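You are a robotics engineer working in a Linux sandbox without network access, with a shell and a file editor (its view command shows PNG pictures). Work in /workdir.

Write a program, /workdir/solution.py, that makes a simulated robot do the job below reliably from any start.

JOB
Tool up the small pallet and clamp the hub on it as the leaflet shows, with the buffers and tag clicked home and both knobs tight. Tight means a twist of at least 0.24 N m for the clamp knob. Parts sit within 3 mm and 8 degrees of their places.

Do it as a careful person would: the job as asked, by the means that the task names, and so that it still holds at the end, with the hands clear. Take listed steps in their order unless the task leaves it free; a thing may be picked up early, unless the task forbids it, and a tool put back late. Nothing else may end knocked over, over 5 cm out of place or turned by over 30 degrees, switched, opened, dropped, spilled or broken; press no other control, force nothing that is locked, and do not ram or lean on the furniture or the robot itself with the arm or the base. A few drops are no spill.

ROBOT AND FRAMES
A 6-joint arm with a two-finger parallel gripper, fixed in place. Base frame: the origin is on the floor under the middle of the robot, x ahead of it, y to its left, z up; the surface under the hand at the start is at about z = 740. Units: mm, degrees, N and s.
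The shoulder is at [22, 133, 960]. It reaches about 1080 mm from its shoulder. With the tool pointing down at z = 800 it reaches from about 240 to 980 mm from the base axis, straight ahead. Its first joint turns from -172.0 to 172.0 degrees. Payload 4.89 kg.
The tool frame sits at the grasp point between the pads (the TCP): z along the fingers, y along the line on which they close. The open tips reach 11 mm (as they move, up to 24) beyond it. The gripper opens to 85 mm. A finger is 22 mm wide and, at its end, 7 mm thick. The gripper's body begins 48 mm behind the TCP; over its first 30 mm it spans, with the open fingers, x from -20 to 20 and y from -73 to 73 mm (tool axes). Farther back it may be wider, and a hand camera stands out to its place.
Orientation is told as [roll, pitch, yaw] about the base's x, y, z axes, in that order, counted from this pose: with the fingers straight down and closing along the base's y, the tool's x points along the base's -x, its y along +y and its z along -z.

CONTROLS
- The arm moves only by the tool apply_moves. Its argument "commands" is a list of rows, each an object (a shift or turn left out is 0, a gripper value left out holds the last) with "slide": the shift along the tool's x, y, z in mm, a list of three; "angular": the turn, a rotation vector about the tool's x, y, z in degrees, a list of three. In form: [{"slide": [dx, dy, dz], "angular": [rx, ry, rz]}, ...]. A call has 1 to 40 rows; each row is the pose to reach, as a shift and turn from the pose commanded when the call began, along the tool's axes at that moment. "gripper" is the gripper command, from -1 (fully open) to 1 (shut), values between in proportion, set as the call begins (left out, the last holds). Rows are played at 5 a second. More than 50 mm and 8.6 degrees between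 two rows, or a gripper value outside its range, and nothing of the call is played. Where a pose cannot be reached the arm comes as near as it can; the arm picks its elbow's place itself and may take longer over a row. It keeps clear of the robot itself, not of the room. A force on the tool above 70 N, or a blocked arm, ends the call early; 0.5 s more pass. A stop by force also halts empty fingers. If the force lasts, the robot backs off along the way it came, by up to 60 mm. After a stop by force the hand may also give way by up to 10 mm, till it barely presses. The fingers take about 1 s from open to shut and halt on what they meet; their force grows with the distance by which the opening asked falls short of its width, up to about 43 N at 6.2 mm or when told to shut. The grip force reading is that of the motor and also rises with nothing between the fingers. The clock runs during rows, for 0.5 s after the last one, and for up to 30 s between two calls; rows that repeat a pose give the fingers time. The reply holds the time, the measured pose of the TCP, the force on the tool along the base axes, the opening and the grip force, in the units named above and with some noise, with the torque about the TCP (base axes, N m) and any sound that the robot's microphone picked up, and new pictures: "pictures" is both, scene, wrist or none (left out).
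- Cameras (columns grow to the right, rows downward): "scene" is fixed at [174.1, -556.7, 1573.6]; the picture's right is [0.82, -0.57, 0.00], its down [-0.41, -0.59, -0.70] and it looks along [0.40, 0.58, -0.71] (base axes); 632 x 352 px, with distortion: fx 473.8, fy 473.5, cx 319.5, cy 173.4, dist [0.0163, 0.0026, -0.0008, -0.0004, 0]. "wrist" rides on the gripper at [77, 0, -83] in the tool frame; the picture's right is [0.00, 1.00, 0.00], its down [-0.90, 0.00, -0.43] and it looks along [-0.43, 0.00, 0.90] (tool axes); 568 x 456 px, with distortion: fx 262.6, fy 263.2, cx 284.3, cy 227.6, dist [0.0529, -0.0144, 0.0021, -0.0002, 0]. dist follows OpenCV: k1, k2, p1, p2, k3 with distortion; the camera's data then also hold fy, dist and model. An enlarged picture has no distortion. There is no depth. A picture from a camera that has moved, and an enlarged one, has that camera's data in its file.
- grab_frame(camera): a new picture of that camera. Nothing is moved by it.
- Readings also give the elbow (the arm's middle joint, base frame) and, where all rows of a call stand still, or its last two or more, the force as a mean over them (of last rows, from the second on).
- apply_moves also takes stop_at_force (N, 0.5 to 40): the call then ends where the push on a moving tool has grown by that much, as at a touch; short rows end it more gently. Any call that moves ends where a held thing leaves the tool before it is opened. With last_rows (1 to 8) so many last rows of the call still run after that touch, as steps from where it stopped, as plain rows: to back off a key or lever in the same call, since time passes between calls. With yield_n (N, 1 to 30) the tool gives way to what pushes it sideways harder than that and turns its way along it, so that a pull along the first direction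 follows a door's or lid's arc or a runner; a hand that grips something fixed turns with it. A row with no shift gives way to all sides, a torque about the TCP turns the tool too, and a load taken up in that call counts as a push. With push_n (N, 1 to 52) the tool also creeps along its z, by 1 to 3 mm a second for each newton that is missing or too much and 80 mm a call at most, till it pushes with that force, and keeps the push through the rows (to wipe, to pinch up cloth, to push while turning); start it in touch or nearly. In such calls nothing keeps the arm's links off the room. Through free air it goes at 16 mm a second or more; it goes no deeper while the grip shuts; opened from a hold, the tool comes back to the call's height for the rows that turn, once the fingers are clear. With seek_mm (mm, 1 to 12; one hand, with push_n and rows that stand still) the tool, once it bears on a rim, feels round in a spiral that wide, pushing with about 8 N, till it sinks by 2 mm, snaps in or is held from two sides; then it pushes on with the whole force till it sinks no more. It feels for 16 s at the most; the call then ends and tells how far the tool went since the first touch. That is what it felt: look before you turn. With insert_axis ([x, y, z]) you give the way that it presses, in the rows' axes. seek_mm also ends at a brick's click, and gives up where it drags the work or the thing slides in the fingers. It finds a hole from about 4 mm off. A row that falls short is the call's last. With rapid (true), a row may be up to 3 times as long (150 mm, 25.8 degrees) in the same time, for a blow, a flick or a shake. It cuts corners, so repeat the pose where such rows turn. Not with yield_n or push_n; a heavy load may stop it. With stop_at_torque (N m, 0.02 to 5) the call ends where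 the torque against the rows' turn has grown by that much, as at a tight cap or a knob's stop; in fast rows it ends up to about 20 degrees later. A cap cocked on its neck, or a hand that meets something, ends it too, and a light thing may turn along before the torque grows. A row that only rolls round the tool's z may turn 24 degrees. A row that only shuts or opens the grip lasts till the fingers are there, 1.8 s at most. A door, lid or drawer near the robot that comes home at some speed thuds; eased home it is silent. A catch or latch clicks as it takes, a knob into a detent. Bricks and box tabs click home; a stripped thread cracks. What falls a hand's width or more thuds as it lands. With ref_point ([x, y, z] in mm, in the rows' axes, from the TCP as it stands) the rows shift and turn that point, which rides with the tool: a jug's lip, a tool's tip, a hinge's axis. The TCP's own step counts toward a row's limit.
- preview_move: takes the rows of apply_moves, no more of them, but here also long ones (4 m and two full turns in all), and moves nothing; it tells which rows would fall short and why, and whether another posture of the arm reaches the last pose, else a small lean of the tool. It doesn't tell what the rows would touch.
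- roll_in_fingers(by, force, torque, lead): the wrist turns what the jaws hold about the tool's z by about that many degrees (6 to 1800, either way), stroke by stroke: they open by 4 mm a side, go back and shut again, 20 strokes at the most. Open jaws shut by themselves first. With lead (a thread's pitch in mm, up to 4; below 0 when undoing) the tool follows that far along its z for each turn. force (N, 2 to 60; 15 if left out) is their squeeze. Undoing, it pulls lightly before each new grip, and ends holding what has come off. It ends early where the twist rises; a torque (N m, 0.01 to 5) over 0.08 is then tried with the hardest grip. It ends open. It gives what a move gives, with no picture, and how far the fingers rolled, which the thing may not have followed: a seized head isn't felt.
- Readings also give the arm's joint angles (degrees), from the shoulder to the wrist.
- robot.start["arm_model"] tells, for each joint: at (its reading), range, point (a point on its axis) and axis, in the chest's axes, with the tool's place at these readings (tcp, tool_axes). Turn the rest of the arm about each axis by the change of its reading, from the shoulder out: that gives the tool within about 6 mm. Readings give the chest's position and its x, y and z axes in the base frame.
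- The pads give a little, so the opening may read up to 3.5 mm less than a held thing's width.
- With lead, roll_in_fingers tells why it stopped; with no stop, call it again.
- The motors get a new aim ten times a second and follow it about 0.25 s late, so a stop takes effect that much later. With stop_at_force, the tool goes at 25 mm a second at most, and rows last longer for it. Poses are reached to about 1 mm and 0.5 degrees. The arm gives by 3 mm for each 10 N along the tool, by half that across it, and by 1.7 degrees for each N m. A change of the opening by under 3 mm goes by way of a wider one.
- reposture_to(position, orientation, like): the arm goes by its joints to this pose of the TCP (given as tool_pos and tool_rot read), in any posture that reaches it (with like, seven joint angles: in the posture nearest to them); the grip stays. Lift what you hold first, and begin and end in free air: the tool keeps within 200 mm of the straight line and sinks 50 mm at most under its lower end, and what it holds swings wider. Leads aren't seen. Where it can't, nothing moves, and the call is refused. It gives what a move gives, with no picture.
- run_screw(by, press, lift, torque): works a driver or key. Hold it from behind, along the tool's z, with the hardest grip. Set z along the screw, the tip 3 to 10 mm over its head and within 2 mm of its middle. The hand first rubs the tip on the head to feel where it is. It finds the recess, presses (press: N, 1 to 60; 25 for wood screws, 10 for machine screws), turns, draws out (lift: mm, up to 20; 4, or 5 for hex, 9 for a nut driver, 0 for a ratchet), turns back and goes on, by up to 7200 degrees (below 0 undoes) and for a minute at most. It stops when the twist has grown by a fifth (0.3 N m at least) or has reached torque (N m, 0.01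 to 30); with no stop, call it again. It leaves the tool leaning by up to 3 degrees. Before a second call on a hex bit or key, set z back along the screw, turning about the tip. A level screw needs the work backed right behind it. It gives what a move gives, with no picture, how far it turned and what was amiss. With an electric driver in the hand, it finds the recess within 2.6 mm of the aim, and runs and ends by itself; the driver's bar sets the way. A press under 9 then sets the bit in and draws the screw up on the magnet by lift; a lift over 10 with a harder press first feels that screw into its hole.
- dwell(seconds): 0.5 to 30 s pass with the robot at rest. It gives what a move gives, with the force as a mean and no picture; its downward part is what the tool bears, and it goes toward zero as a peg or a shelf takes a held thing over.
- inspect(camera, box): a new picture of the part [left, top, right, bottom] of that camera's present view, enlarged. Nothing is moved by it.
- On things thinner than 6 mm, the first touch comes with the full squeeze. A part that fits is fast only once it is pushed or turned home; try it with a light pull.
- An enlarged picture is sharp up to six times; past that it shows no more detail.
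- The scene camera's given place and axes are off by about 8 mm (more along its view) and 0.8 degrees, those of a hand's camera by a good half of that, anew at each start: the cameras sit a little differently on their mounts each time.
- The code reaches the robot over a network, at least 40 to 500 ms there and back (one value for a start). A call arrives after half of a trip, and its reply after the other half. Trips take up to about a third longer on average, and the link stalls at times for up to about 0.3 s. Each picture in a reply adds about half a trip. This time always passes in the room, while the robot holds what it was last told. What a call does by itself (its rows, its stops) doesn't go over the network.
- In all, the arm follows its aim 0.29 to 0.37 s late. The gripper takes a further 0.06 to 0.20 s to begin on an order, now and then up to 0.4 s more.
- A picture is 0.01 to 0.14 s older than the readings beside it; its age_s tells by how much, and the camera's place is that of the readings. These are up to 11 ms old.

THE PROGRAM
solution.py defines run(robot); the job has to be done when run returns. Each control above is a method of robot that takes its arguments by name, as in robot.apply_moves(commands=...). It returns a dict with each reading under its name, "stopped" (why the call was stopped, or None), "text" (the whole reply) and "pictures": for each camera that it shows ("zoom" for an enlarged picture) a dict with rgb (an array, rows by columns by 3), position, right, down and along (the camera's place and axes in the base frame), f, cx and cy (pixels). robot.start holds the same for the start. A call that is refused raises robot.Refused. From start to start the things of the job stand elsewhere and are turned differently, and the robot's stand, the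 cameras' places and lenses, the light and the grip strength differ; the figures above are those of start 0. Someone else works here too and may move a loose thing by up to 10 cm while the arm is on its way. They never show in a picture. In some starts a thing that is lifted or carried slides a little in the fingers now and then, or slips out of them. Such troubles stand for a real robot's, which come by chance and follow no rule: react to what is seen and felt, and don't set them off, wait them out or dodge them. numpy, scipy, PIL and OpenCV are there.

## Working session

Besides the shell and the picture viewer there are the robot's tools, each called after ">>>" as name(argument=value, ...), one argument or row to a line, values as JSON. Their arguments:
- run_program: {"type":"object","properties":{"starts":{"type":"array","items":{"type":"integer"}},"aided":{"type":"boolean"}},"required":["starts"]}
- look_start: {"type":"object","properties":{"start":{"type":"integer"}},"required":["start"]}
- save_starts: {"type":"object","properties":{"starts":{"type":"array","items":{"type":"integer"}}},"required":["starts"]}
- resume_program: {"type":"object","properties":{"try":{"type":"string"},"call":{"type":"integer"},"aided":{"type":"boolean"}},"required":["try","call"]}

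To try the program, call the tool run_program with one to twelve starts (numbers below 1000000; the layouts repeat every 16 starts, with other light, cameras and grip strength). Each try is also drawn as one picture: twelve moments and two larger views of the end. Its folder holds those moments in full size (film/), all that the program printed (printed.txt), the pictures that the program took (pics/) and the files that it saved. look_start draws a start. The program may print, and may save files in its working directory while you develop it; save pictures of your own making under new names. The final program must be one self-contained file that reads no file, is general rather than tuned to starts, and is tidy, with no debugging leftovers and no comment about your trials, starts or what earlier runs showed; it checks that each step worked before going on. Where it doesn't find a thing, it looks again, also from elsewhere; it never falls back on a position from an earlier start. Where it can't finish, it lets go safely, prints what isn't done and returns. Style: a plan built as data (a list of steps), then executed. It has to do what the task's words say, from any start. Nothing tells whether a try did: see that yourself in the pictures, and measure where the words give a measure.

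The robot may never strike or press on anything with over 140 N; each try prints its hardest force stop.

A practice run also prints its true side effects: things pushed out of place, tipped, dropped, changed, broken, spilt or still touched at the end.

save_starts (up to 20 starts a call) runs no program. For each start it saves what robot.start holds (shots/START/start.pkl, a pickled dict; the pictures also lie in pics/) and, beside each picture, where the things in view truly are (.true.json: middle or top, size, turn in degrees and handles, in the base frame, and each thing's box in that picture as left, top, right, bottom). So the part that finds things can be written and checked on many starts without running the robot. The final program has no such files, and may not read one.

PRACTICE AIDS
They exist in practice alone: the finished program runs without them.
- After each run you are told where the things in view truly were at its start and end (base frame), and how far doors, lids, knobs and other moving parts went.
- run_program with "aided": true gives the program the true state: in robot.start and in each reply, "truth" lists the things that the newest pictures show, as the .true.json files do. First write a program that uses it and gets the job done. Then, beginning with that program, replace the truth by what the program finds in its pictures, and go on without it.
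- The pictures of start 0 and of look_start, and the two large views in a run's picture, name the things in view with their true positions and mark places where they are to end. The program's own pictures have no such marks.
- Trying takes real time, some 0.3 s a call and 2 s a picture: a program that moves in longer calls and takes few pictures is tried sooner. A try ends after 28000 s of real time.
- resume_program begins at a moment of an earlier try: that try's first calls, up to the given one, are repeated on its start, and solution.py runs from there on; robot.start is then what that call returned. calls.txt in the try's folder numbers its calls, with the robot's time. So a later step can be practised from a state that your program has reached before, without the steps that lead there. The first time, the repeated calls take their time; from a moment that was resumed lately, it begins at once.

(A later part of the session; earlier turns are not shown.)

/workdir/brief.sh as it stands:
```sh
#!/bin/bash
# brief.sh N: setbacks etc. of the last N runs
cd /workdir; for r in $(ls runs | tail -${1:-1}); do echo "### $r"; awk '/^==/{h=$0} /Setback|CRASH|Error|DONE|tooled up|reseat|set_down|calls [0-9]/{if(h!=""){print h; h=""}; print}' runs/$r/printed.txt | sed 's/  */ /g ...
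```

>>> run_program(
  starts=[3,4,5,7,8,9,10,11,12,13,14,15],
)

```text
start 3: the program ran to its end; ended at 1696 s after 729 calls; force stops 0; side effects: none; picture: runs/016_start3/film.png
truly, at the start (base frame, mm): small pallet middle [578.0, 498.0, 773.0], turned -45.0 degrees; rest pad middle [543.0, 717.0, 752.0], turned -59.0 degrees; rest pad middle [370.0, 572.0, 752.0], turned 113.0 degrees; rest pad middle [232.0, 648.0, 752.0], turned -62.0 degrees; centre pin middle [289.0, 857.0, 763.0], turned 150.0 degrees; index pin middle [306.0, 409.0, 758.0], turned -2.0 degrees; heel post middle [756.0, 414.0, 762.0], turned 107.0 degrees; strap clamp middle [427.0, 425.0, 746.0], turned 172.0 degrees; heel post middle [730.0, 174.0, 762.0], turned 138.0 degrees; strap clamp middle [985.0, 310.0, 746.0], turned -39.0 degrees; flanged hub middle [405.0, 851.0, 756.0], turned -44.0 degrees; corner buffer middle [686.0, 558.0, 753.0], turned -92.0 degrees; corner buffer middle [866.0, 152.0, 753.0], turned -50.0 degrees; corner buffer middle [537.0, 186.0, 753.0], turned 48.0 degrees; corner buffer middle [909.0, 413.0, 753.0], turned 51.0 degrees; data tag middle [583.0, 316.0, 750.0], turned 4.0 degrees
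truly, at the end (base frame, mm): small pallet middle [579.0, 498.0, 773.0], turned -45.0 degrees; rest pad middle [588.0, 463.0, 758.0], turned -148.0 degrees; centre pin middle [579.0, 498.0, 769.0], turned 114.0 degrees; index pin middle [554.0, 473.0, 764.0], turned -8.0 degrees; heel post middle [512.0, 566.0, 768.0], turned -148.0 degrees; strap clamp middle [530.0, 548.0, 789.0], turned 135.0 degrees; heel post middle [646.0, 429.0, 768.0], turned 103.0 degrees; strap clamp middle [629.0, 447.0, 789.0], turned -45.0 degrees; flanged hub middle [580.0, 498.0, 787.0], turned -46.0 degrees; corner buffer middle [605.0, 375.0, 760.0], turned -168.0 degrees; corner buffer middle [552.0, 621.0, 760.0], turned 119.0 degrees; corner buffer middle [456.0, 525.0, 760.0], turned -167.0 degrees; corner buffer middle [702.0, 470.0, 760.0], turned 15.0 degrees; data tag middle [492.0, 491.0, 759.0], turned 29.0 degrees; clamp knob middle [534.0, 543.0, 808.0], turned 57.0 degrees; clamp knob middle [624.0, 452.0, 808.0], turned -55.0 degrees
                                                                                                                                                                                                                                                                                                                                                                                                                                                                                                                                                                                                                                                                                                                                                                                                                                                                                                                                                                                                                                                                                                                                                                                                                                                                                                                                                                                                   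                                                                                                                                                                                                                                                                                                                                                                                                                                                                                                                                                                                                                                                                                                                                                                                                                                                                                                                                                                                                                                                                                                                                                            calls 729 pics 204 cpu 165 real 2412

start 4: the simulator could not run this start; take another

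start 5: the program ran to its end; ended at 868 s after 403 calls; force stops 0; side effects: pt heel2 is still touched; picture: runs/016_start5/film.png
truly, at the start (base frame, mm): small pallet middle [710.0, 300.0, 773.0], turned -90.0 degrees; rest pad middle [479.0, 332.0, 752.0], turned 178.0 degrees; rest pad middle [554.0, 280.0, 752.0], turned -71.0 degrees; rest pad middle [651.0, 475.0, 752.0], turned -130.0 degrees; centre pin middle [803.0, 487.0, 763.0], turned 77.0 degrees; index pin middle [489.0, 297.0, 758.0], turned -21.0 degrees; heel post middle [506.0, 80.0, 762.0], turned -146.0 degrees; strap clamp middle [448.0, 532.0, 746.0], turned -72.0 degrees; heel post middle [930.0, 63.0, 762.0], turned -61.0 degrees; strap clamp middle [500.0, 166.0, 746.0], turned -41.0 degrees; flanged hub middle [835.0, 705.0, 756.0], turned -83.0 degrees; corner buffer middle [720.0, -161.0, 753.0], turned -152.0 degrees; corner buffer middle [559.0, 347.0, 753.0], turned 4.0 degrees; corner buffer middle [516.0, -32.0, 753.0], turned -177.0 degrees; corner buffer middle [833.0, 244.0, 753.0], turned -61.0 degrees; data tag middle [765.0, 131.0, 750.0], turned -142.0 degrees
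truly, at the end (base frame, mm): small pallet middle [711.0, 300.0, 773.0], turned -90.0 degrees; rest pad middle [693.0, 269.0, 759.0], turned 68.0 degrees; rest pad middle [693.0, 331.0, 759.0], turned -22.0 degrees; rest pad middle [746.0, 299.0, 759.0], turned -150.0 degrees; centre pin middle [711.0, 300.0, 769.0], turned 67.0 degrees; heel post middle [711.0, 395.0, 768.0], turned -56.0 degrees; strap clamp middle [448.0, 532.0, 746.0], turned -72.0 degrees; heel post middle [931.0, 63.0, 777.0], turned -61.0 degrees; strap clamp middle [500.0, 166.0, 746.0], turned -41.0 degrees; flanged hub middle [835.0, 705.0, 756.0], turned -83.0 degrees; corner buffer middle [778.0, 193.0, 760.0], turned -142.0 degrees; corner buffer middle [779.0, 405.0, 760.0], turned -95.0 degrees; corner buffer middle [476.0, 39.0, 751.0], turned -151.0 degrees; corner buffer middle [643.0, 406.0, 760.0], turned 39.0 degrees; data tag middle [645.0, 356.0, 759.0], turned -123.0 degrees; clamp knob middle [819.0, 546.0, 753.0], turned -116.0 degrees
                                                                                                                                                                                                                                                                                                                                                                                                                                                                                                                                                                                                                                                                                                                                                                                                                                                                                                                                                                                                                                                                                                                                                                                                                                                                                                                                                                                                      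                                                                                                                                                                                                                                                                                                                                                                                                                                                                                                                                                                                                                                                                                                                                                                                                                                                                                                                                                                                                                                                                                                                                                         calls 403 pics 137 cpu 133 real 1483

start 7: the program ran to its end; ended at 1609 s after 657 calls; force stops 0; side effects: none; picture: runs/016_start7/film.png
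truly, at the start (base frame, mm): small pallet middle [640.0, 303.0, 773.0], turned -12.0 degrees; rest pad middle [825.0, 451.0, 752.0], turned -147.0 degrees; rest pad middle [821.0, 509.0, 752.0], turned 6.0 degrees; rest pad middle [780.0, 737.0, 752.0], turned 114.0 degrees; centre pin middle [517.0, 454.0, 763.0], turned -4.0 degrees; heel post middle [537.0, -106.0, 762.0], turned -41.0 degrees; strap clamp middle [592.0, 484.0, 746.0], turned -15.0 degrees; heel post middle [722.0, 158.0, 762.0], turned 30.0 degrees; strap clamp middle [593.0, 105.0, 746.0], turned 152.0 degrees; flanged hub middle [830.0, 610.0, 756.0], turned -90.0 degrees; corner buffer middle [791.0, 146.0, 753.0], turned -98.0 degrees; corner buffer middle [826.0, 205.0, 753.0], turned -78.0 degrees; corner buffer middle [578.0, -84.0, 753.0], turned -177.0 degrees; data tag middle [792.0, -142.0, 750.0], turned 118.0 degrees; clamp knob middle [564.0, 560.0, 753.0], turned -117.0 degrees; clamp knob middle [548.0, 15.0, 753.0], turned 23.0 degrees
truly, at the end (base frame, mm): small pallet middle [640.0, 302.0, 773.0], turned -12.0 degrees; rest pad middle [648.0, 337.0, 758.0], turned 23.0 degrees; centre pin middle [641.0, 302.0, 769.0], turned 14.0 degrees; index pin middle [633.0, 268.0, 764.0], turned -89.0 degrees; heel post middle [734.0, 282.0, 768.0], turned -13.0 degrees; strap clamp middle [571.0, 318.0, 789.0], turned 169.0 degrees; heel post middle [547.0, 322.0, 768.0], turned -172.0 degrees; strap clamp middle [709.0, 288.0, 789.0], turned -12.0 degrees; flanged hub middle [641.0, 302.0, 787.0], turned 77.0 degrees; corner buffer middle [730.0, 214.0, 760.0], turned -110.0 degrees; corner buffer middle [758.0, 347.0, 760.0], turned 153.0 degrees; corner buffer middle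 [551.0, 391.0, 760.0], turned 31.0 degrees; corner buffer middle [523.0, 258.0, 760.0], turned 81.0 degrees; data tag middle [572.0, 249.0, 759.0], turned 17.0 degrees; clamp knob middle [578.0, 316.0, 808.0], turned -68.0 degrees; clamp knob middle [703.0, 289.0, 808.0], turned -26.0 degrees
                                                                                                                                                                                                                                                                                                                                                                                                                                                                                                                                                                                                                                                                                                                                                                                                                                                                                                                                                                                                                                                                                                                                                                                                                                                                                                                                                                                                                                                                                                                                                                                                                                                                                                                                                                                                                                                                                                                                                                                                                                                                                                                                                                                         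                                                                                                                                                                                                                                                                                                                                                                      calls 657 pics 201 cpu 209 real 2416

start 8: the simulator could not run this start; take another

start 9: the simulator could not run this start; take another

start 10: the program ran to its end; ended at 1425 s after 557 calls; force stops 0; side effects: none; picture: runs/016_start10/film.png
truly, at the start (base frame, mm): small pallet middle [660.0, 200.0, 773.0], turned -90.0 degrees; rest pad middle [780.0, 354.0, 752.0], turned -83.0 degrees; rest pad middle [498.0, 659.0, 752.0], turned 106.0 degrees; rest pad middle [573.0, 449.0, 752.0], turned 144.0 degrees; centre pin middle [595.0, 363.0, 763.0], turned -15.0 degrees; index pin middle [573.0, 561.0, 758.0], turned 110.0 degrees; heel post middle [658.0, -211.0, 762.0], turned -60.0 degrees; strap clamp middle [487.0, 301.0, 746.0], turned -104.0 degrees; heel post middle [742.0, -210.0, 762.0], turned -156.0 degrees; strap clamp middle [637.0, 26.0, 746.0], turned -9.0 degrees; flanged hub middle [786.0, 506.0, 756.0], turned -86.0 degrees; corner buffer middle [788.0, -186.0, 753.0], turned -93.0 degrees; corner buffer middle [758.0, 19.0, 753.0], turned 108.0 degrees; corner buffer middle [562.0, -78.0, 753.0], turned -147.0 degrees; corner buffer middle [521.0, 106.0, 753.0], turned -117.0 degrees; data tag middle [468.0, 30.0, 750.0], turned -133.0 degrees
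truly, at the end (base frame, mm): small pallet middle [659.0, 199.0, 773.0], turned -90.0 degrees; rest pad middle [641.0, 167.0, 758.0], turned -14.0 degrees; centre pin middle [659.0, 199.0, 769.0], turned -25.0 degrees; index pin middle [624.0, 198.0, 764.0], turned 100.0 degrees; heel post middle [658.0, 294.0, 768.0], turned 51.0 degrees; strap clamp middle [659.0, 269.0, 789.0], turned 91.0 degrees; heel post middle [659.0, 103.0, 768.0], turned 155.0 degrees; strap clamp middle [660.0, 128.0, 789.0], turned -90.0 degrees; flanged hub middle [660.0, 198.0, 787.0], turned -89.0 degrees; corner buffer middle [726.0, 305.0, 760.0], turned -13.0 degrees; corner buffer middle [728.0, 93.0, 760.0], turned 109.0 degrees; corner buffer middle [592.0, 93.0, 760.0], turned 124.0 degrees; corner buffer middle [590.0, 305.0, 760.0], turned -17.0 degrees; data tag middle [593.0, 255.0, 759.0], turned -93.0 degrees; clamp knob middle [659.0, 135.0, 808.0], turned 114.0 degrees; clamp knob middle [659.0, 263.0, 808.0], turned 9.0 degrees
                                                                                                                                                                                                                                                                                                                                                                                                                                                                                                                                                                                                                                                                                                                                                                                                                                                                                                                                                                                                                                                                                                                                                                                                                                                                                                                                                                                                         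                                                                                                                                                                                                                                                                                                                                                                                                                                                                                                                                                                                                                                                                                                                                                                                                                                                                                                                                                                                                                                                                                                                                                      calls 557 pics 186 cpu 134 real 2190

start 11: the simulator could not run this start; take another

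start 12: the program ran to its end; ended at 1459 s after 511 calls; force stops 0; side effects: none; picture: runs/016_start12/film.png
truly, at the start (base frame, mm): small pallet middle [710.0, 200.0, 773.0], turned -90.0 degrees; rest pad middle [490.0, 461.0, 752.0], turned 176.0 degrees; rest pad middle [836.0, 285.0, 752.0], turned 33.0 degrees; rest pad middle [802.0, 630.0, 752.0], turned -120.0 degrees; centre pin middle [555.0, 546.0, 763.0], turned -171.0 degrees; heel post middle [553.0, 50.0, 762.0], turned -178.0 degrees; strap clamp middle [589.0, 422.0, 746.0], turned -104.0 degrees; heel post middle [574.0, -8.0, 762.0], turned -40.0 degrees; strap clamp middle [517.0, 185.0, 746.0], turned 92.0 degrees; flanged hub middle [827.0, 516.0, 756.0], turned -92.0 degrees; corner buffer middle [582.0, 164.0, 753.0], turned 59.0 degrees; corner buffer middle [843.0, -216.0, 753.0], turned -29.0 degrees; corner buffer middle [578.0, -203.0, 753.0], turned 171.0 degrees; corner buffer middle [752.0, -212.0, 753.0], turned -35.0 degrees; data tag middle [885.0, -48.0, 750.0], turned -4.0 degrees; clamp knob middle [836.0, 411.0, 753.0], turned -81.0 degrees
truly, at the end (base frame, mm): small pallet middle [709.0, 199.0, 773.0], turned -90.0 degrees; rest pad middle [691.0, 168.0, 758.0], turned 151.0 degrees; centre pin middle [709.0, 199.0, 769.0], turned 159.0 degrees; index pin middle [674.0, 199.0, 764.0], turned 48.0 degrees; heel post middle [709.0, 295.0, 768.0], turned -88.0 degrees; strap clamp middle [709.0, 271.0, 789.0], turned 91.0 degrees; heel post middle [709.0, 103.0, 768.0], turned -100.0 degrees; strap clamp middle [709.0, 129.0, 789.0], turned -90.0 degrees; flanged hub middle [708.0, 200.0, 787.0], turned -90.0 degrees; corner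 buffer middle [641.0, 305.0, 760.0], turned 159.0 degrees; corner buffer middle [777.0, 306.0, 760.0], turned 10.0 degrees; corner buffer middle [641.0, 93.0, 760.0], turned 101.0 degrees; corner buffer middle [777.0, 94.0, 760.0], turned -25.0 degrees; data tag middle [643.0, 255.0, 759.0], turned 26.0 degrees; clamp knob middle [709.0, 136.0, 808.0], turned 111.0 degrees; clamp knob middle [709.0, 263.0, 808.0], turned -143.0 degrees
                                                                                                                                                                                                                                                                                                                                                                                                                                                                                                                                                                                                                                                                                                                                                                                                                                                                                                                                                                                                                                                                                                                                                                                                                                                                                                                                                                                                                                                                                                                                                                                                                                                                                                                                                                                                                                                                                                                                                                                                                                       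                                                                                                                                                                                                                                                                                                                                                                                                                                                                                                                        calls 511 pics 161 cpu 133 real 2188

start 13: the simulator could not run this start; take another

start 14: the simulator could not run this start; take another

start 15: the simulator could not run this start; take another
```

```bash
cd /workdir; ./brief.sh 12 | grep -v '^ calls' | cut -c1-130
```

```text
### 016_start10
Setback: the pallet was not found.
== strap clamp (71, 0) call 419
Setback: the strap clamp did not go into its place.
== clamp knob (64, 0) call 553
The pallet is tooled up, and the hub is clamped.
### 016_start11
### 016_start12
== rest pad (31.18, -18) call 260
 set_down [ 3.54 -0.03 34.48] ax[-12.7 0.1] yaw-149.5
== clamp knob (64, 0) call 507
The pallet is tooled up, and the hub is clamped.
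### 016_start13
### 016_start14
### 016_start15
### 016_start3
== corner buffer (106, -68) call 76
Setback: the corner buffer was not where it had been seen.
== corner buffer (-106, 68) call 139
Setback: the corner buffer did not go into its place.
== corner buffer (-106, 68) call 171
Setback: the corner buffer did not go into its place.
== corner buffer (-106, 68) call 193
Setback: the corner buffer did not go into its place.
== corner buffer (-106, 68) call 215
Setback: the corner buffer did not go into its place.
== corner buffer (-106, 68) call 237
Setback: the corner buffer did not go into its place.
== corner buffer (-106, 68) call 259
Setback: the corner buffer slipped out of the fingers.
== corner buffer (-106, 68) call 263
 set_down [-16.16 0. 25.71] ax[52.8 -0. ] yaw89.9
== corner buffer (-106, 68) call 290
Setback: the corner buffer lies otherwise than it seemed.
== strap clamp (71, 0) call 558
 set_down [-6.53 -0.01 28.46] ax[25.9 0.1] yaw-0.0
== strap clamp (71, 0) call 575
Setback: the strap clamp did not go into its place.
== clamp knob (64, 0) call 725
The pallet is tooled up, and the hub is clamped.
### 016_start4
### 016_start5
== corner buffer (106, 68) call 99
Setback: the fingers did not close on the corner buffer.
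== corner buffer (106, 68) call 109
Setback: the corner buffer was not where it had been seen.
== corner buffer (-106, 68) call 145
Setback: the corner buffer was not where it had been seen.
== corner buffer (-106, 68) call 161
Setback: the corner buffer did not go into its place.
== corner buffer (-106, 68) call 193
Setback: the corner buffer did not get down to its place.
== corner buffer (-106, 68) call 200
Setback: the corner buffer did not go into its place.
== corner buffer (-106, 68) call 212
 reseat
== heel post (96, 0) call 393
Setback: no clear route was found.
== heel post (96, 0) call 403
Setback: no clear route was found.
== heel post (96, 0) call 403
Setback: no clear route was found.
== heel post (96, 0) call 403
Setback: no clear route was found.
== heel post (96, 0) call 403
Setback: no clear route was found.
== heel post (96, 0) call 403
Setback: no clear route was found.
== heel post (96, 0) call 403
Setback: no clear route was found.
== heel post (96, 0) call 403
Setback: no clear route was found.
== heel post (96, 0) call 403
Setback: no clear route was found.
== heel post (96, 0) call 403
Setback: no clear route was found.
== heel post (96, 0) call 403
Setback: no clear route was found.
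== heel post (96, 0) call 403
Setback: no clear route was found.
== heel post (96, 0) call 403
Setback: no clear route was found.
== heel post (96, 0) call 403
Setback: no clear route was found.
 set_down [-5.49 0.04 42.47] ax[11.8 -0.1] yaw119.3
Setback: no clear route was found.
 set_down [-5.49 0.04 42.47] ax[11.8 -0.1] yaw119.3
Setback: no clear route was found.
 set_down [-5.49 0.04 42.47] ax[11.8 -0.1] yaw119.3
Setback: no clear route was found.
### 016_start7
== rest pad (31.18, -18) call 261
Setback: the rest pad was not where it had been seen.
== rest pad (31.18, -18) call 277
Setback: no rest pad was in sight.
== rest pad (31.18, -18) call 317
 set_down [-10.18 0. 33.35] ax[30.4 -0. ] yaw73.0
== rest pad (31.18, -18) call 334
Setback: the rest pad lies otherwise than it seemed.
== flanged hub (0, 0) call 414
 set_down [-5.78 0.04 35.75] ax[16.6 -0.1] yaw70.6
== clamp knob (64, 0) call 653
The pallet is tooled up, and the hub is clamped.
### 016_start8
### 016_start9
```

```bash
cd /workdir && ls && wc -l src/*.py && cat src/00_head.py src/10_shapes.py
```

```text
brief.sh
build.sh
dev
log.sh
pics
resume.sh
runs
seg.sh
shots
solution.py
src
start0
   92 src/00_head.py
  189 src/10_shapes.py
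  377 src/20_vision.py
  152 src/30_arm.py
  307 src/40_bench.py
  449 src/50_fitter.py
   41 src/90_plan.py
 1607 total
"""Tools up the small pallet and clamps the hub on it, in the order of the leaflet.

Things are found by fitting their edges to pictures of the wrist camera, which is first
calibrated on the pallet. Lengths are in mm, angles in degrees, poses are 4 x 4 matrices.
"""
import copy
from dataclasses import dataclass
from functools import cached_property
from itertools import islice

import cv2
import numpy as np
from scipy.optimize import least_squares
from scipy.spatial import ConvexHull, cKDTree
from scipy.spatial.transform import Rotation

UP = np.array([0.0, 0.0, 1.0])
TABLE_Z = 740.0


class Setback(Exception):
    """A step did not work this time, and may be tried again."""


# ---------------------------------------------------------------- poses

def pose(at=(0, 0, 0), rot=None):
    result = np.eye(4)
    result[:3, 3] = at
    if rot is not None:
        result[:3, :3] = rot
    return result


def turn(x=0.0, y=0.0, z=0.0):
    return Rotation.from_rotvec([x, y, z], degrees=True).as_matrix()


def rotvec(rot):
    return Rotation.from_matrix(rot[:3, :3]).as_rotvec(degrees=True)


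def inverse(frame):
    return pose(-frame[:3, :3].T @ frame[:3, 3], frame[:3, :3].T)


def carry(frame, points):
    return np.asarray(points, float) @ frame[:3, :3].T + frame[:3, 3]


def shifted(frame, by):
    return pose(frame[:3, 3] + by, frame[:3, :3])


def heading(vector):
    return np.degrees(np.arctan2(vector[1], vector[0]))


def lean(frame):
    """The angle between a frame's z and the vertical."""
    return np.degrees(np.arccos(np.clip(frame[2, 2], -1, 1)))


def is_upright(frame):
    return lean(frame) < 5


def wrap(angle, period=360.0):
    return (angle + period / 2) % period - period / 2


def length(vectors):
    return np.linalg.norm(vectors, axis=-1)


def unit(vectors):
    return vectors / np.maximum(length(vectors), 1e-9)[..., None]


def compass(count, start=0.0):
    """Level unit vectors, evenly spread."""
    angles = np.radians(start + np.arange(count) * 360 / count)
    return np.c_[np.cos(angles), np.sin(angles), np.zeros(count)]


def grid(centre, reach, step):
    """A level square of points, as rows (y) by columns (x) by 3."""
    ticks = np.arange(-round(reach / step), round(reach / step) + 1) * step
    x, y = np.meshgrid(ticks, ticks)
    return np.stack([x, y, 0 * x], -1) + np.asarray(centre, float)


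# ---------------------------------------------------------------- shapes

def circle_edge(radius, z, at=(0, 0), bright=0):
    """Edge rows: point, tangent, and the way to the brighter side where that is known."""
    spokes = compass(int(np.clip(4 * radius, 8, 60)))
    return np.c_[radius * spokes + [*at, z], np.cross(UP, spokes), bright * spokes]


def line_edge(start, end, spacing, bright=0):
    count = max(2, int(length(end - start) / spacing))
    points = np.linspace(start, end, 2 * count + 1)[1::2]
    tangent = np.tile(unit(end - start), (count, 1))
    return np.c_[points, tangent, bright * np.cross(tangent, UP)]


class Shape:
    """A turned profile [(radius, z)] and/or a prism (corners, low, high), with its edges."""

    def __init__(self, profile=(), prism=None, circles=(), bright=0):
        self.profile = np.array(profile, float).reshape(-1, 2)
        self.prism = prism
        edges = [circle_edge(*circle) for circle in circles]
        hull = [radius * compass(24) + z * UP for radius, z in self.profile]
        if prism:
            corners, low, high = prism
            corners = np.c_[corners, np.zeros(len(corners))]
            corners = corners[np.argsort(heading(corners.T))]
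            following = np.roll(corners, -1, 0)
            self.sectors = heading(corners.T)
            self.walls = unit(np.cross(following - corners, UP))
            self.wall_gaps = (self.walls * corners).sum(1)
            for z in (low, high):
                hull.append(corners + z * UP)
                edges += [line_edge(a + z * UP, b + z * UP, 4 if bright else 2, bright)
                          for a, b in zip(corners, following)]
        self.edges = np.vstack(edges)
        self.hull = np.vstack(hull)
        self.height = self.hull[:, 2].max()
        self.middle = (self.hull[:, 2].min() + self.height) / 2 * UP
        self.size = length(self.hull - self.middle).max()

    def holds(self, points, inset=0.12):
        """Which points lie inside."""
        z = points[..., 2]
        inside = np.zeros(z.shape, bool)
        if len(self.profile):
            radii, levels = self.profile.T
            limit = np.minimum(np.interp(z - inset, levels, radii, 0, 0),
                               np.interp(z + inset, levels, radii, 0, 0))
            inside |= np.hypot(points[..., 0], points[..., 1]) < limit - inset
        if self.prism:
            wall = np.searchsorted(self.sectors, heading(np.moveaxis(points, -1, 0))) - 1
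            inside |= (((points * self.walls[wall]).sum(-1) < self.wall_gaps[wall] - inset)
                       & (z > self.prism[1] + inset) & (z < self.prism[2] - inset))
        return inside

    def hides(self, points, eye):
        """Which points the shape hides from the eye."""
        rays = unit(eye - points)
        nearest = ((self.middle - points) * rays).sum(1)
        half = self.size ** 2 - length(self.middle - points) ** 2 + nearest ** 2
        passing = np.flatnonzero((half > 0) & (nearest + np.sqrt(np.abs(half)) > 0.5))
        nearest, half = nearest[passing, None], np.sqrt(half[passing, None])
        entry = np.maximum(nearest - half, 0.5)
        steps = entry + (nearest + half - entry) * np.linspace(0, 1, 24) ** 1.7
        hidden = np.zeros(len(points), bool)
        hidden[passing] = self.holds(
            points[passing, None] + steps[..., None] * rays[passing, None]).any(1)
        return hidden

    def outline(self, eye):
        """Edge rows of the creases, and of the lines where the eye grazes a turned face."""
        rows = [self.edges]
        for (r0, z0), (r1, z1) in zip(self.profile, self.profile[1:]):
            if z1 - z0 < 2:
                continue
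            graze = (r0 + (r1 - r0) * (eye[2] - z0) / (z1 - z0)) / max(length(eye[:2]), 1e-6)
            for sign in (-1, 1) if abs(graze) < 0.9 else ():
                spoke = compass(1, heading(eye) + sign * np.degrees(np.arccos(graze)))[0]
                start, end = r0 * spoke + z0 * UP, r1 * spoke + z1 * UP
                across = length(np.cross(unit(end - start), unit(eye - start)))
                rows.append(line_edge(start, end, 1.2 / max(across, 0.05)))
        return np.vstack(rows)

    @cached_property
    def skin(self):
        """Points all over the surface."""
        ticks = [np.arange(low - 1.5, high + 3, 3.0)
                 for low, high in zip(self.hull.min(0), self.hull.max(0))]
        points = np.stack(np.meshgrid(*ticks), -1).reshape(-1, 3)
        shell = points[self.holds(points, 0) & ~self.holds(points, 2.5)]
        bands = [np.interp(z, *self.profile.T[::-1]) * compass(16) + z * UP
                 for z in (np.linspace(*self.profile[[0, -1], 1], 16) if len(self.profile) else ())]
        return np.vstack([shell, self.edges[:, :3], *bands])

    @cached_property
    def lies(self):
        """The poses, other than upright, in which the shape can rest on a level surface."""
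        rim = self.hull[:, 1:] if not len(self.profile) else self.hull[:, ::2]
        hull = ConvexHull(rim)
        result = []
        for (a, b), (*normal, gap) in zip(rim[hull.simplices], hull.equations):
            balance = (self.middle[1:] * 1.15 - a) @ unit(b - a)
            if (normal[0] > -1e-6 and normal[1] > -0.99 and length(b - a) > 7
                    and -2 < balance < length(b - a) + 2):
                result.append(pose(-gap * UP, turn(x=-90 - heading(normal))))
        return result


def box(size_x, size_y, low, high, bright=0):
    corners = [(x * size_x / 2, y * size_y / 2) for x in (-1, 1) for y in (-1, 1)]
    return Shape(prism=(corners, low, high), bright=bright)


def mirrored(corners):
    return [(x, side * y) for x, y in corners for side in (-1, 1)]


@dataclass(frozen=True, eq=False)
class Part:
    name: str
    shape: Shape
    colour: str
    width: float           # between the fingers
    waist: float           # the height at which it is held
    clarity: float         # the score that its edges reach in a good picture
    period: float = 0      # the turn after which it looks the same; 0 if it is round
    flats: float = 0       # the turn between the ways in which it can be held; 0 for any

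    @property
    def rests(self):
        """The ways in which it can rest; a plain prism is the same either way up."""
        return [pose()] + [lie for lie in self.shape.lies if len(self.shape.profile) or lean(lie) < 170]


BUFFER = Part("corner buffer", Shape(
    [(3.2, 0), (4, 1.2), (4, 9), (10.4, 9), (11, 9.8), (11, 23), (9, 27)],
    circles=[(3.9, 1.2), (10.9, 9.8), (10.95, 23), (9, 26.8)]), "yellow", 22, 17.5, 0.72)
TAG = Part("data tag", Shape(
    [(5, 0), (6, 1.2), (6, 8), (12.6, 8), (13, 8.5), (13, 20), (12, 21)],
    circles=[(5.9, 1.2), (12.9, 8.3), (12.95, 19.9), (9.2, 21), (8.2, 21), (6, 21), (5, 21)]),
    "green", 26, 16, 0.82)
CENTRE_PIN = Part("centre pin", Shape(
    [(4, 0), (5, 1.5), (5, 9), (8.6, 9), (9.5, 10.3), (9.5, 38), (6, 46)],
    circles=[(4.9, 1.5), (9.4, 10.3), (9.5, 38), (6.1, 45.7), (5.9, 46)]), "grey", 19, 26, 0.52)
INDEX_PIN = Part("index pin", Shape(
    [(2.2, 0), (3, 1), (3, 9), (5.2, 9), (6, 10), (6, 22.4), (5.4, 23), (3.3, 23), (3.3, 31),
     (1.5, 36)], circles=[(2.9, 1), (5.95, 10), (5.95, 22.5), (1.5, 36)]), "red", 12, 17.5, 0.58)
REST_PAD = Part("rest pad", Shape(
    [(3.2, 0), (4, 1.2), (4, 9), (7.2, 9), (8, 9.8), (8, 23.7), (7, 25)],
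    circles=[(3.9, 1.2), (7.95, 9.8), (7.95, 23.7), (7, 25)]), "brass", 16, 17.5, 0.68)
HEEL_POST = Part("heel post", Shape(
    [(4, 0), (5, 1.2), (5, 9), (7, 9), (8, 10), (8, 36.4), (7.6, 37), (3, 37), (3, 41), (1.5, 44)],
    circles=[(4.9, 1.2), (7.9, 10), (7.8, 36.8), (3, 37), (1.5, 44)]), "grey", 16, 26, 0.54)
HUB = Part("flanged hub", Shape(
    [(47.7, 0), (47.9, 12), (20, 12), (20, 32)],
    circles=[(47.7, 0), (47.8, 12), (19.9, 32), (10.1, 32, (0, 0), 1)]
    + [(4.1, 12, 35 * spoke[:2], 1) for spoke in compass(4)]), "grey", 40, 21, 0.85, period=90)
STRAP = Part("strap clamp", Shape(
    prism=(mirrored([(-36.8, 6), (-25, 11.9), (35, 11.9), (36.8, 10)]), 0, 12),
    circles=[(4.9, 12, (-7, 0), 1), (4, 12, (25, 0), 1)]), "blue", 24, 7.5, 0.8, period=360, flats=90)
KNOB = Part("clamp knob", Shape(
    [(9, 0), (9, 12)], prism=(np.r_[16.9 * compass(12, 15), 15.3 * compass(12)][:, :2], 12, 26),
    circles=[(9, 0), (4.3, 0), (4.3, 26)]), "orange", 33, 18.5, 0.74, period=30, flats=30)

DECK = 16.0  # the height of the pallet's top
CORNER_HOLES = [(-106, -68), (106, -68), (106, 68), (-106, 68)]
TAG_HOLE, CENTRE_HOLE, INDEX_HOLE = (-56, -66), (0, 0), (0, -35)
PAD_HOLES = [(0, 36), (-31.18, -18), (31.18, -18)]
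POST_HOLES = [(-96, 0), (96, 0)]
STUDS = [(-64, 0), (64, 0)]
RINGS = ([(hole, 5.55) for hole in CORNER_HOLES + PAD_HOLES]
         + [(hole, 6.55) for hole in POST_HOLES + [CENTRE_HOLE]]
         + [(TAG_HOLE, 7.55), (INDEX_HOLE, 4.55)])
PLATE = Shape(
    prism=(mirrored([(-125, 77.5), (-115, 87.5), (115, 87.5), (125, 77.5)]), 0, DECK), bright=1,
    circles=[(radius - 0.75 * side, DECK, hole, side) for hole, radius in RINGS for side in (-1, 1)])
STUD = Shape([(4, 0), (4, 47.6), (3.1, 49)], circles=[(3.1, 49)])
BARE_PALLET = [(PLATE, pose())] + [(STUD, pose((*stud, DECK))) for stud in STUDS]

LEAFLET = [(box(297, 420, -1, 0, bright=-1), pose(rot=turn(y=-62)) @ pose((148.5, 0, 0)))]
LEAFLET_FACE = carry(LEAFLET[0][1], grid((0, 0, 0), 1, 0.04).reshape(-1, 3) * [148.5, 210, 0])


def alone(part):
    """A model is a list of shapes with their poses; this is the model of one part."""
    return [(part.shape, pose())]
```

```bash
cd /workdir && cat src/20_vision.py
```

```text
# ---------------------------------------------------------------- pictures

COLOURS = {  # hue, its tolerance, the least and the most saturation
    "yellow": (52, 14, 0.5, 1), "brass": (48, 14, 0.35, 0.9), "green": (140, 35, 0.25, 1),
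    "red": (0, 14, 0.45, 1), "orange": (18, 13, 0.45, 1), "blue": (220, 22, 0.3, 1),
    "grey": (0, 181, 0, 0.28), "wood": (42, 22, 0.2, 1)}
FINGER, KNUCKLE, LINKAGE = box(22, 14, -38, 0), box(28, 26, -54, -36), box(40, 60, -100, -52)


def finger_reach(opening):
    """How far the fingertips stand beyond the tool point."""
    return np.interp(opening, [0, 20, 34, 50, 68, 85], [24, 24.1, 23.2, 21, 17, 11])


def finger_model(tool, opening):
    return [(shape, tool @ pose((0, side * (opening / 2 + shape.hull[:, 1].max()),
                                 finger_reach(opening))))
            for shape in (FINGER, KNUCKLE, LINKAGE) for side in (-1, 1)]


def sample(image, pixels):
    """The image's values at pixels of any shape; zero outside."""
    flat = pixels.reshape(-1, 2).astype(np.float32)
    padded = np.pad(flat, ((0, 512 - len(flat) % 512), (0, 0))).reshape(-1, 512, 2)
    values = cv2.remap(image, padded, None, cv2.INTER_LINEAR).reshape(-1, *image.shape[2:])
    return values[:len(flat)].reshape(*pixels.shape[:-1], *image.shape[2:])


class View:
    """An undistorted picture with its camera, and the shapes known to stand in its way."""

    def __init__(self, picture, mount, tint, screens=()):
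        self.rgb = np.asarray(picture["rgb"], np.float32) / np.float32(tint)
        axes = np.c_[picture["right"], picture["down"], picture["along"]]
        self.given = pose(picture["position"], Rotation.from_matrix(axes).as_matrix())
        self.given_f = picture["f"]
        self.centre = np.array([picture["cx"], picture["cy"]])
        self.screens = list(screens)
        self.tool = None
        self.cache = {}
        self.remount(mount)

    def remount(self, mount):
        """Corrects the camera by a shift, a turn and a change of focal length in per cent."""
        self.camera = self.given @ pose(mount[:3], turn(*mount[3:6]))
        self.eye = self.camera[:3, 3]
        self.f = self.given_f * (1 + mount[6] / 100)
        return self

    def behind(self, screens):
        other = copy.copy(self)
        other.screens = self.screens + list(screens)
        return other

    def project(self, points):
        local = (points - self.eye) @ self.camera[:3, :3]
        return self.centre + self.f * local[..., :2] / np.maximum(local[..., 2:], 1)

    def scale(self, point):
        """Pixels to the mm."""
        return self.f / max((point - self.eye) @ self.camera[:3, 2], 1)

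    def frames(self, points, border=3):
        pixels = self.project(points)
        return ((pixels > border) & (pixels < np.array(self.rgb.shape[1::-1]) - 1 - border)).all(-1)

    def shows(self, points, screens=()):
        seen = self.frames(points)
        for shape, frame in [*screens, *self.screens]:
            back = inverse(frame)
            seen[seen] = ~shape.hides(carry(back, points[seen]), carry(back, self.eye))
        return seen

    def open_area(self):
        """A mask of the pixels that no screen covers."""
        key = ("open", len(self.screens))
        if key not in self.cache:
            self.cache[key] = np.ones(self.rgb.shape[:2], np.float32)
            for shape, frame in self.screens:
                corners = np.clip(self.project(carry(frame, shape.hull)), -2e4, 2e4)
                cv2.fillConvexPoly(self.cache[key], cv2.convexHull(np.int32(corners)), 0)
        return self.cache[key]

    def contour(self, model, frame, count=None):
        """The model's edge points in sight, their normals in the picture, and their polarity."""
        placed = [(shape, frame @ place) for shape, place in model]
        rows = []
        for shape, place in placed:
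            own = shape.outline(carry(inverse(place), self.eye)).reshape(-1, 3, 3) @ place[:3, :3].T
            own[:, 0] += place[:3, 3]
            rows.append(own)
        rows = np.vstack(rows)
        rows = rows[::max(1, len(rows) // count) if count else 1]
        points, tangents, brighter = rows[self.shows(rows[:, 0], placed)].transpose(1, 0, 2)
        pixels = self.project(points)
        normals = unit(self.project(points + 0.1 * tangents) - pixels)[:, ::-1] * [1, -1]
        polarity = np.sign(((self.project(points + 0.1 * brighter) - pixels) * normals).sum(1))
        return points, normals, polarity * brighter.any(1)

    def colour(self, name):
        """A mask of the pixels of that colour."""
        if name not in self.cache:
            smooth = cv2.GaussianBlur(self.rgb, (0, 0), 0.8)
            hue, saturation, value = cv2.split(cv2.cvtColor(smooth, cv2.COLOR_RGB2HSV))
            middle, tolerance, least, most = COLOURS[name]
            self.cache[name] = np.float32((np.abs(wrap(hue - middle)) < tolerance) & (value > 22)
                                          & (saturation >= least) & (saturation <= most))
        return self.cache[name]

    def shade(self):
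        """Brightness, as a share of the table's."""
        grey = cv2.GaussianBlur(self.rgb.max(2), (0, 0), 1.0)
        light = grey > 0.55 * np.percentile(grey, 85)
        return grey / np.float32(np.median(grey[light]))

    def edge_field(self, blur):
        """Edges as vectors at twice their angle, each no longer than one, spread by blur px."""
        octave = round(2 * np.log2(max(blur, 0.7))) / 2
        if octave not in self.cache:
            blur = 2 ** octave
            smooth = cv2.GaussianBlur(self.rgb, (0, 0), blur)
            gx, gy = (cv2.Sobel(smooth, -1, *order) * (blur / 8) for order in ((1, 0), (0, 1)))
            power = (gx ** 2 + gy ** 2).sum(2)
            field = np.dstack([(gx ** 2 - gy ** 2).sum(2), (2 * gx * gy).sum(2)])
            self.cache[octave] = np.float32(field / (power + 1.5 + 4 * np.median(power))[..., None])
        return self.cache[octave]

    def find_edges(self, points, normals, polarity, reach):
        """How far along each normal the best edge lies, in px, and how distinct it is."""
        count = int(np.ceil(reach * 2)) + 2
        steps = np.arange(-count, count + 1) / 2
        pixels = self.project(points)[:, None] + steps[:, None] * normals[:, None]
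        sideways = normals[:, None, ::-1] * [1, -1]
        if "smooth" not in self.cache:
            self.cache["smooth"] = cv2.GaussianBlur(self.rgb, (0, 0), 0.7)
        profile = sum(sample(self.cache["smooth"], pixels + k * sideways) for k in (-1, 0, 1)) / 3
        slope = profile[:, 2:] - profile[:, :-2]
        strength = np.sqrt((slope ** 2).mean(2)) * (slope.sum(2) * polarity[:, None] >= 0)
        before, here, after = strength[:, :-2], strength[:, 1:-1], strength[:, 2:]
        merit = np.sqrt(here) * (here >= before) * (here > after)
        best = np.arange(len(points)), (merit * np.exp(-(steps[2:-2] / reach) ** 2)).argmax(1)
        bend = np.maximum(2 * here[best] - before[best] - after[best], 1e-6)
        offsets = steps[2:-2][best[1]] + np.clip((after[best] - before[best]) / bend, -1, 1) / 4
        power = merit[best] ** 4
        return offsets, power / (power + 2.5)


def score_map(views, model, frame, reach, step, count):
    """How well the model's edges agree with the views, over a level square of shifts."""
    shifts = grid((0, 0, 0), reach, step)
    total, weight = np.zeros(shifts.shape[:2]), min(0.15 * count, 30)
    for view in views:
        points, normals, _ = view.contour(model, frame, count)
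        if len(points):
            field = view.edge_field(0.5 * step * view.scale(frame[:3, 3]))
            doubled = np.c_[normals[:, 0] ** 2 - normals[:, 1] ** 2, 2 * normals.prod(1)]
            total += np.einsum("yxpk,pk->yx", sample(field, view.project(points + shifts[:, :, None])),
                               doubled)
            weight += len(points)
    return total / weight


def match(views, model, frame, reach, step, count=70):
    """The best score within reach of the frame, and the pose there."""
    scores = score_map(views, model, frame, reach, step, count)
    return scores.max(), shifted(frame, grid((0, 0, 0), reach, step).reshape(-1, 3)[scores.argmax()])


def match_turned(views, part, frame, yaws, reach, step, count=200):
    """As match, with the part also turned about its middle by each of the yaws."""
    middle = pose(carry(frame, part.shape.middle))
    yaws = yaws if part.period or abs(frame[2, 2]) < 0.99 else [0]
    return max((match(views, alone(part), middle @ pose(rot=turn(z=yaw)) @ inverse(middle) @ frame,
                      reach, step, count) for yaw in yaws), key=lambda entry: entry[0])


def fit(views, model, frame, slack, reaches=(1.5, 0.8, 0.4, 0.4), axes=None):
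    """Draws the model onto the edges in the views; gives the share found and the pose.

    slack tells how far it may be off along and about each of the axes (by default the
    base's, at the model's origin).
    """
    axes = pose(frame[:3, 3]) if axes is None else axes
    stiffness = 1 / np.maximum(slack, 1e-4) ** 2
    change, share, now = np.zeros(6), 0.0, frame
    for reach in reaches:
        slopes, gaps, weights, spreads = [], [], [], []
        for view in views:
            points, normals, polarity = view.contour(model, now)
            if not len(points):
                continue
            scale = view.scale(points.mean(0))
            offsets, distinct = view.find_edges(points, normals, polarity, max(reach * scale, 1.5))
            ways = [np.broadcast_to(axis, points.shape) for axis in axes[:3, :3].T]
            ways += [np.radians(np.cross(axis, points - axes[:3, 3])) for axis in axes[:3, :3].T]
            moves = view.project(points + 0.01 * np.array(ways)) - view.project(points)
            slopes.append((moves * normals).sum(2).T / 0.01 / scale)
            gaps.append(offsets / scale)
            weights.append(distinct)
            spreads.append(np.full(len(points), max(0.45 * reach, 0.6 / scale)))
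        if not slopes:
            return 0.0, frame
        slopes, gaps, weights, spreads = map(np.concatenate, (slopes, gaps, weights, spreads))
        step = np.zeros(6)
        for _ in range(6):
            trust = weights / (spreads ** 2 + (gaps - slopes @ step) ** 2) / 4
            step = np.linalg.solve((slopes.T * trust) @ slopes + np.diag(stiffness),
                                   slopes.T @ (trust * gaps) - stiffness * change)
        change += step
        share = np.sum(weights * np.exp(-((gaps - slopes @ step) / spreads) ** 2 / 4))
        share /= len(gaps) + 5
        now = axes @ pose(change[:3], turn(*change[3:])) @ inverse(axes) @ frame
    return share, now


def blend(views, images, points):
    """The mean over the views of each one's image at these points, and how many show them."""
    total, count = 0, 0
    for view, image in zip(views, images):
        pixels = view.project(points)
        shown = sample(view.open_area(), pixels)
        total, count = total + shown * sample(image, pixels), count + shown
    return total / np.maximum(count, 1), count


def peaks(values, spacing, least, most):
    """The indices of the highest local maxima of a map."""
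    tops = (values == cv2.dilate(values, np.ones((spacing, spacing)))) & (values > least)
    chosen = []
    for index in sorted(map(tuple, np.argwhere(tops)), key=lambda index: -values[index]):
        if len(chosen) < most and all(length(np.subtract(index, c)) > spacing / 2 for c in chosen):
            chosen.append(index)
    return chosen


def nearest_views(views, point, most):
    views = sorted((view for view in views if view.frames(point, 12)),
                   key=lambda view: length(view.eye - point))
    return list(islice((view for view in views if view.shows(point[None])), most))


def coloured_spots(views, part, centre, reach):
    """Places where the part's colour shows, or for a grey part, grey edges."""
    points = grid(centre + 12 * UP, reach, 3.0)
    masks = [view.colour(part.colour) for view in views]
    if part.colour == "grey":
        masks = [cv2.erode(mask, np.ones((5, 5))) * length(view.edge_field(1.0))
                 for view, mask in zip(views, masks)]
    amount = blend(views, masks, points)[0]
    blur = part.shape.size / 9
    spot = cv2.GaussianBlur(amount, (0, 0), blur) - cv2.GaussianBlur(amount, (0, 0), 3 * blur)
    return [points[index] for index in peaks(spot, 7, 0.03, 40 if part.colour == "grey" else 20)]


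def outlined_spots(views, part, centre, reach):
    """Places where edges show that suit the part standing on the table."""
    step, half = 1.6, 18
    scores = np.block([[score_map(nearest_views(views, tile + part.shape.middle, 3), alone(part),
                                  pose(tile), half * step, step, 50) for tile in row]
                       for row in grid(centre, reach, (2 * half + 1) * step)])
    points = grid(centre + 12 * UP, len(scores) // 2 * step, step)
    return [points[index] for index in peaks(scores, 13, 0.18, 35)]


def colour_weight(views, part, frame):
    """One if the part's place in the views has its colour, else less."""
    points = carry(frame, np.vstack([share * part.width * compass(6) + part.waist * UP
                                     for share in (0.2, 0.3, 0.4)]))
    shown = np.concatenate([sample(view.colour(part.colour), view.project(points))[view.shows(points)]
                            for view in views])
    share = shown.sum() / max(len(shown), 1)
    return np.interp(share, (0.6, 0.85) if part.colour == "grey" else (0, 0.4), (0.2, 1))


def recognise(views, part, spot, rests, floors):
    """The score and pose of the way of resting at this spot that suits the views best."""
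    found = []
    for rest in rests:
        period = part.period if abs(rest[2, 2]) > 0.99 else 360
        base = shifted(rest, -carry(rest, part.shape.middle) * [1, 1, 0])
        for floor in floors:
            rough = [match(views[:3], alone(part), pose((*spot[:2], floor), turn(z=yaw)) @ base,
                           6 + 0.4 * part.shape.size, 2.0, 60)
                     for yaw in np.arange(0, max(period, 1), 10 if period == 30 else 15)]
            for _, frame in sorted(rough, key=lambda entry: -entry[0])[:1 + len(rough) // 12]:
                score, frame = match_turned(views, part, frame, (-6, -3, 0, 3, 6), 2.4, 0.8)
                found.append((score * colour_weight(views, part, frame)
                              * (1 if is_upright(frame) else 0.93), frame))
    return max(found, key=lambda entry: entry[0])


def detect(views, part, centre, reach, rests, floors):
    """Scored poses, best first, of the part resting in the given ways round about centre."""
    spots = outlined_spots(views, part, centre, reach) if part.colour == "grey" else []
    if not spots or len(rests) > 1:
        spots += coloured_spots(views, part, centre, reach)
    found = []
    for spot in spots:
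        near = nearest_views(views, spot, 4)
        if near:
            found.append(recognise(near, part, spot, rests, floors(spot)))
    distinct = []
    for score, frame in sorted(found, key=lambda entry: -entry[0]):
        middle = carry(frame, part.shape.middle)
        if all(length(middle - carry(other, part.shape.middle)) > 0.9 * part.width
               for _, other in distinct):
            distinct.append((score, frame))
    return distinct


def find_pallet(views, model, centre, reach):
    """The score and pose of the pallet: a dark rectangle, whose holes tell which way it lies."""
    points = grid(centre + DECK * UP, reach, 4.0)
    dark, count = blend(views, [np.float32(view.shade() < 0.56) for view in views], points)
    dark = np.float32((dark - 0.4) * (count > 0.5))
    tries = []
    for yaw in range(0, 180, 3):
        beyond = (np.abs(grid((0, 0, 0), 180, 4.0) @ turn(z=yaw)) - PLATE.hull.max(0))[..., :2].max(2)
        response = cv2.filter2D(dark, -1, np.float32(2.0 * (beyond < 0) - (beyond < 25)))
        tries.append((response.max(), yaw, points.reshape(-1, 3)[response.argmax()] - DECK * UP))
    _, yaw, at = max(tries, key=lambda entry: entry[0])
    near = sorted(views, key=lambda view: -view.frames(at + PLATE.hull / 2).sum())[:3]
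    rough = [match(near, model, pose(at, turn(z=yaw + change)), 8, 2.0, 250)
             for change in np.arange(-4.5, 5, 1.5)]
    frame = max(rough, key=lambda entry: entry[0])[1]
    ways = [fit(near, model, frame @ pose(rot=turn(z=half)), (3, 3, 3, 0, 0, 2), (3, 2, 1, 1))[1]
            for half in (0, 180)]
    scores = [np.mean([match([view], model, way, 4, 1.0, 900)[0] for view in near]) for way in ways]
    return max(scores), ways[np.argmax(scores)]


def find_leaflet(views, centre, bearing):
    """The score and pose of the leaflet, which stands beyond centre and faces about this way."""
    beyond = centre + 300 * compass(1, bearing)[0]
    tries = []
    for yaw in bearing + np.arange(-48, 49, 4):
        for at in grid(beyond, 160, 160).reshape(-1, 3):
            frame = pose(at, turn(z=yaw))
            near = sorted(views, key=lambda view: -view.frames(carry(frame, LEAFLET_FACE)).sum())
            tries.append(match(near[:6], LEAFLET, frame, 80, 10.0, 40))
    finals = []
    for _, frame in sorted(tries, key=lambda entry: -entry[0])[:8]:
        frame = fit(views, LEAFLET, frame, (15, 15, 0, 0, 0, 4), (16, 12, 8, 5, 3))[1]
        finals.append(match(views, LEAFLET, frame, 3, 3.0, 300))
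    return max(finals, key=lambda entry: entry[0])


def calibrate(views, pallet):
    """The camera's correction, the pallet's pose and the misfit in px, from views of the rings."""
    holes = np.array([(*hole, DECK) for hole, _ in RINGS])
    unknowns = np.zeros(13)
    spread = np.array([5, 5, 5, 0.6, 0.6, 0.6, 1, 20, 20, 20, 0.3, 0.3, 5])

    def placed(values):
        return pallet @ pose(values[7:10], turn(*values[10:]))

    def misses(values, sightings):
        gaps = [view.remount(values).project(carry(placed(values), holes[seen])) - pixels
                for view, seen, pixels in sightings]
        return np.r_[np.concatenate(gaps).ravel() / 0.3, values / spread]

    for reach in (16, 4):
        sightings = []
        for view in views:
            view.remount(unknowns)
            start = match([view], BARE_PALLET, placed(unknowns), reach, 2.0, 400)[1]
            share, frame = fit([view], BARE_PALLET, start, (5, 5, 10, 2, 2, 3), (4, 3, 2, 1, 1, 1))
            seen = view.shows(carry(frame, holes))
            if share > 0.5:
                sightings.append((view, seen, view.project(carry(frame, holes[seen]))))
        if len(sightings) < len(views) - 1:
            return unknowns[:7], pallet, np.inf
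        solution = least_squares(misses, unknowns, args=(sightings,), x_scale=spread)
        unknowns = solution.x
    return unknowns[:7], placed(unknowns), 0.3 * np.std(solution.fun[:-13])
```

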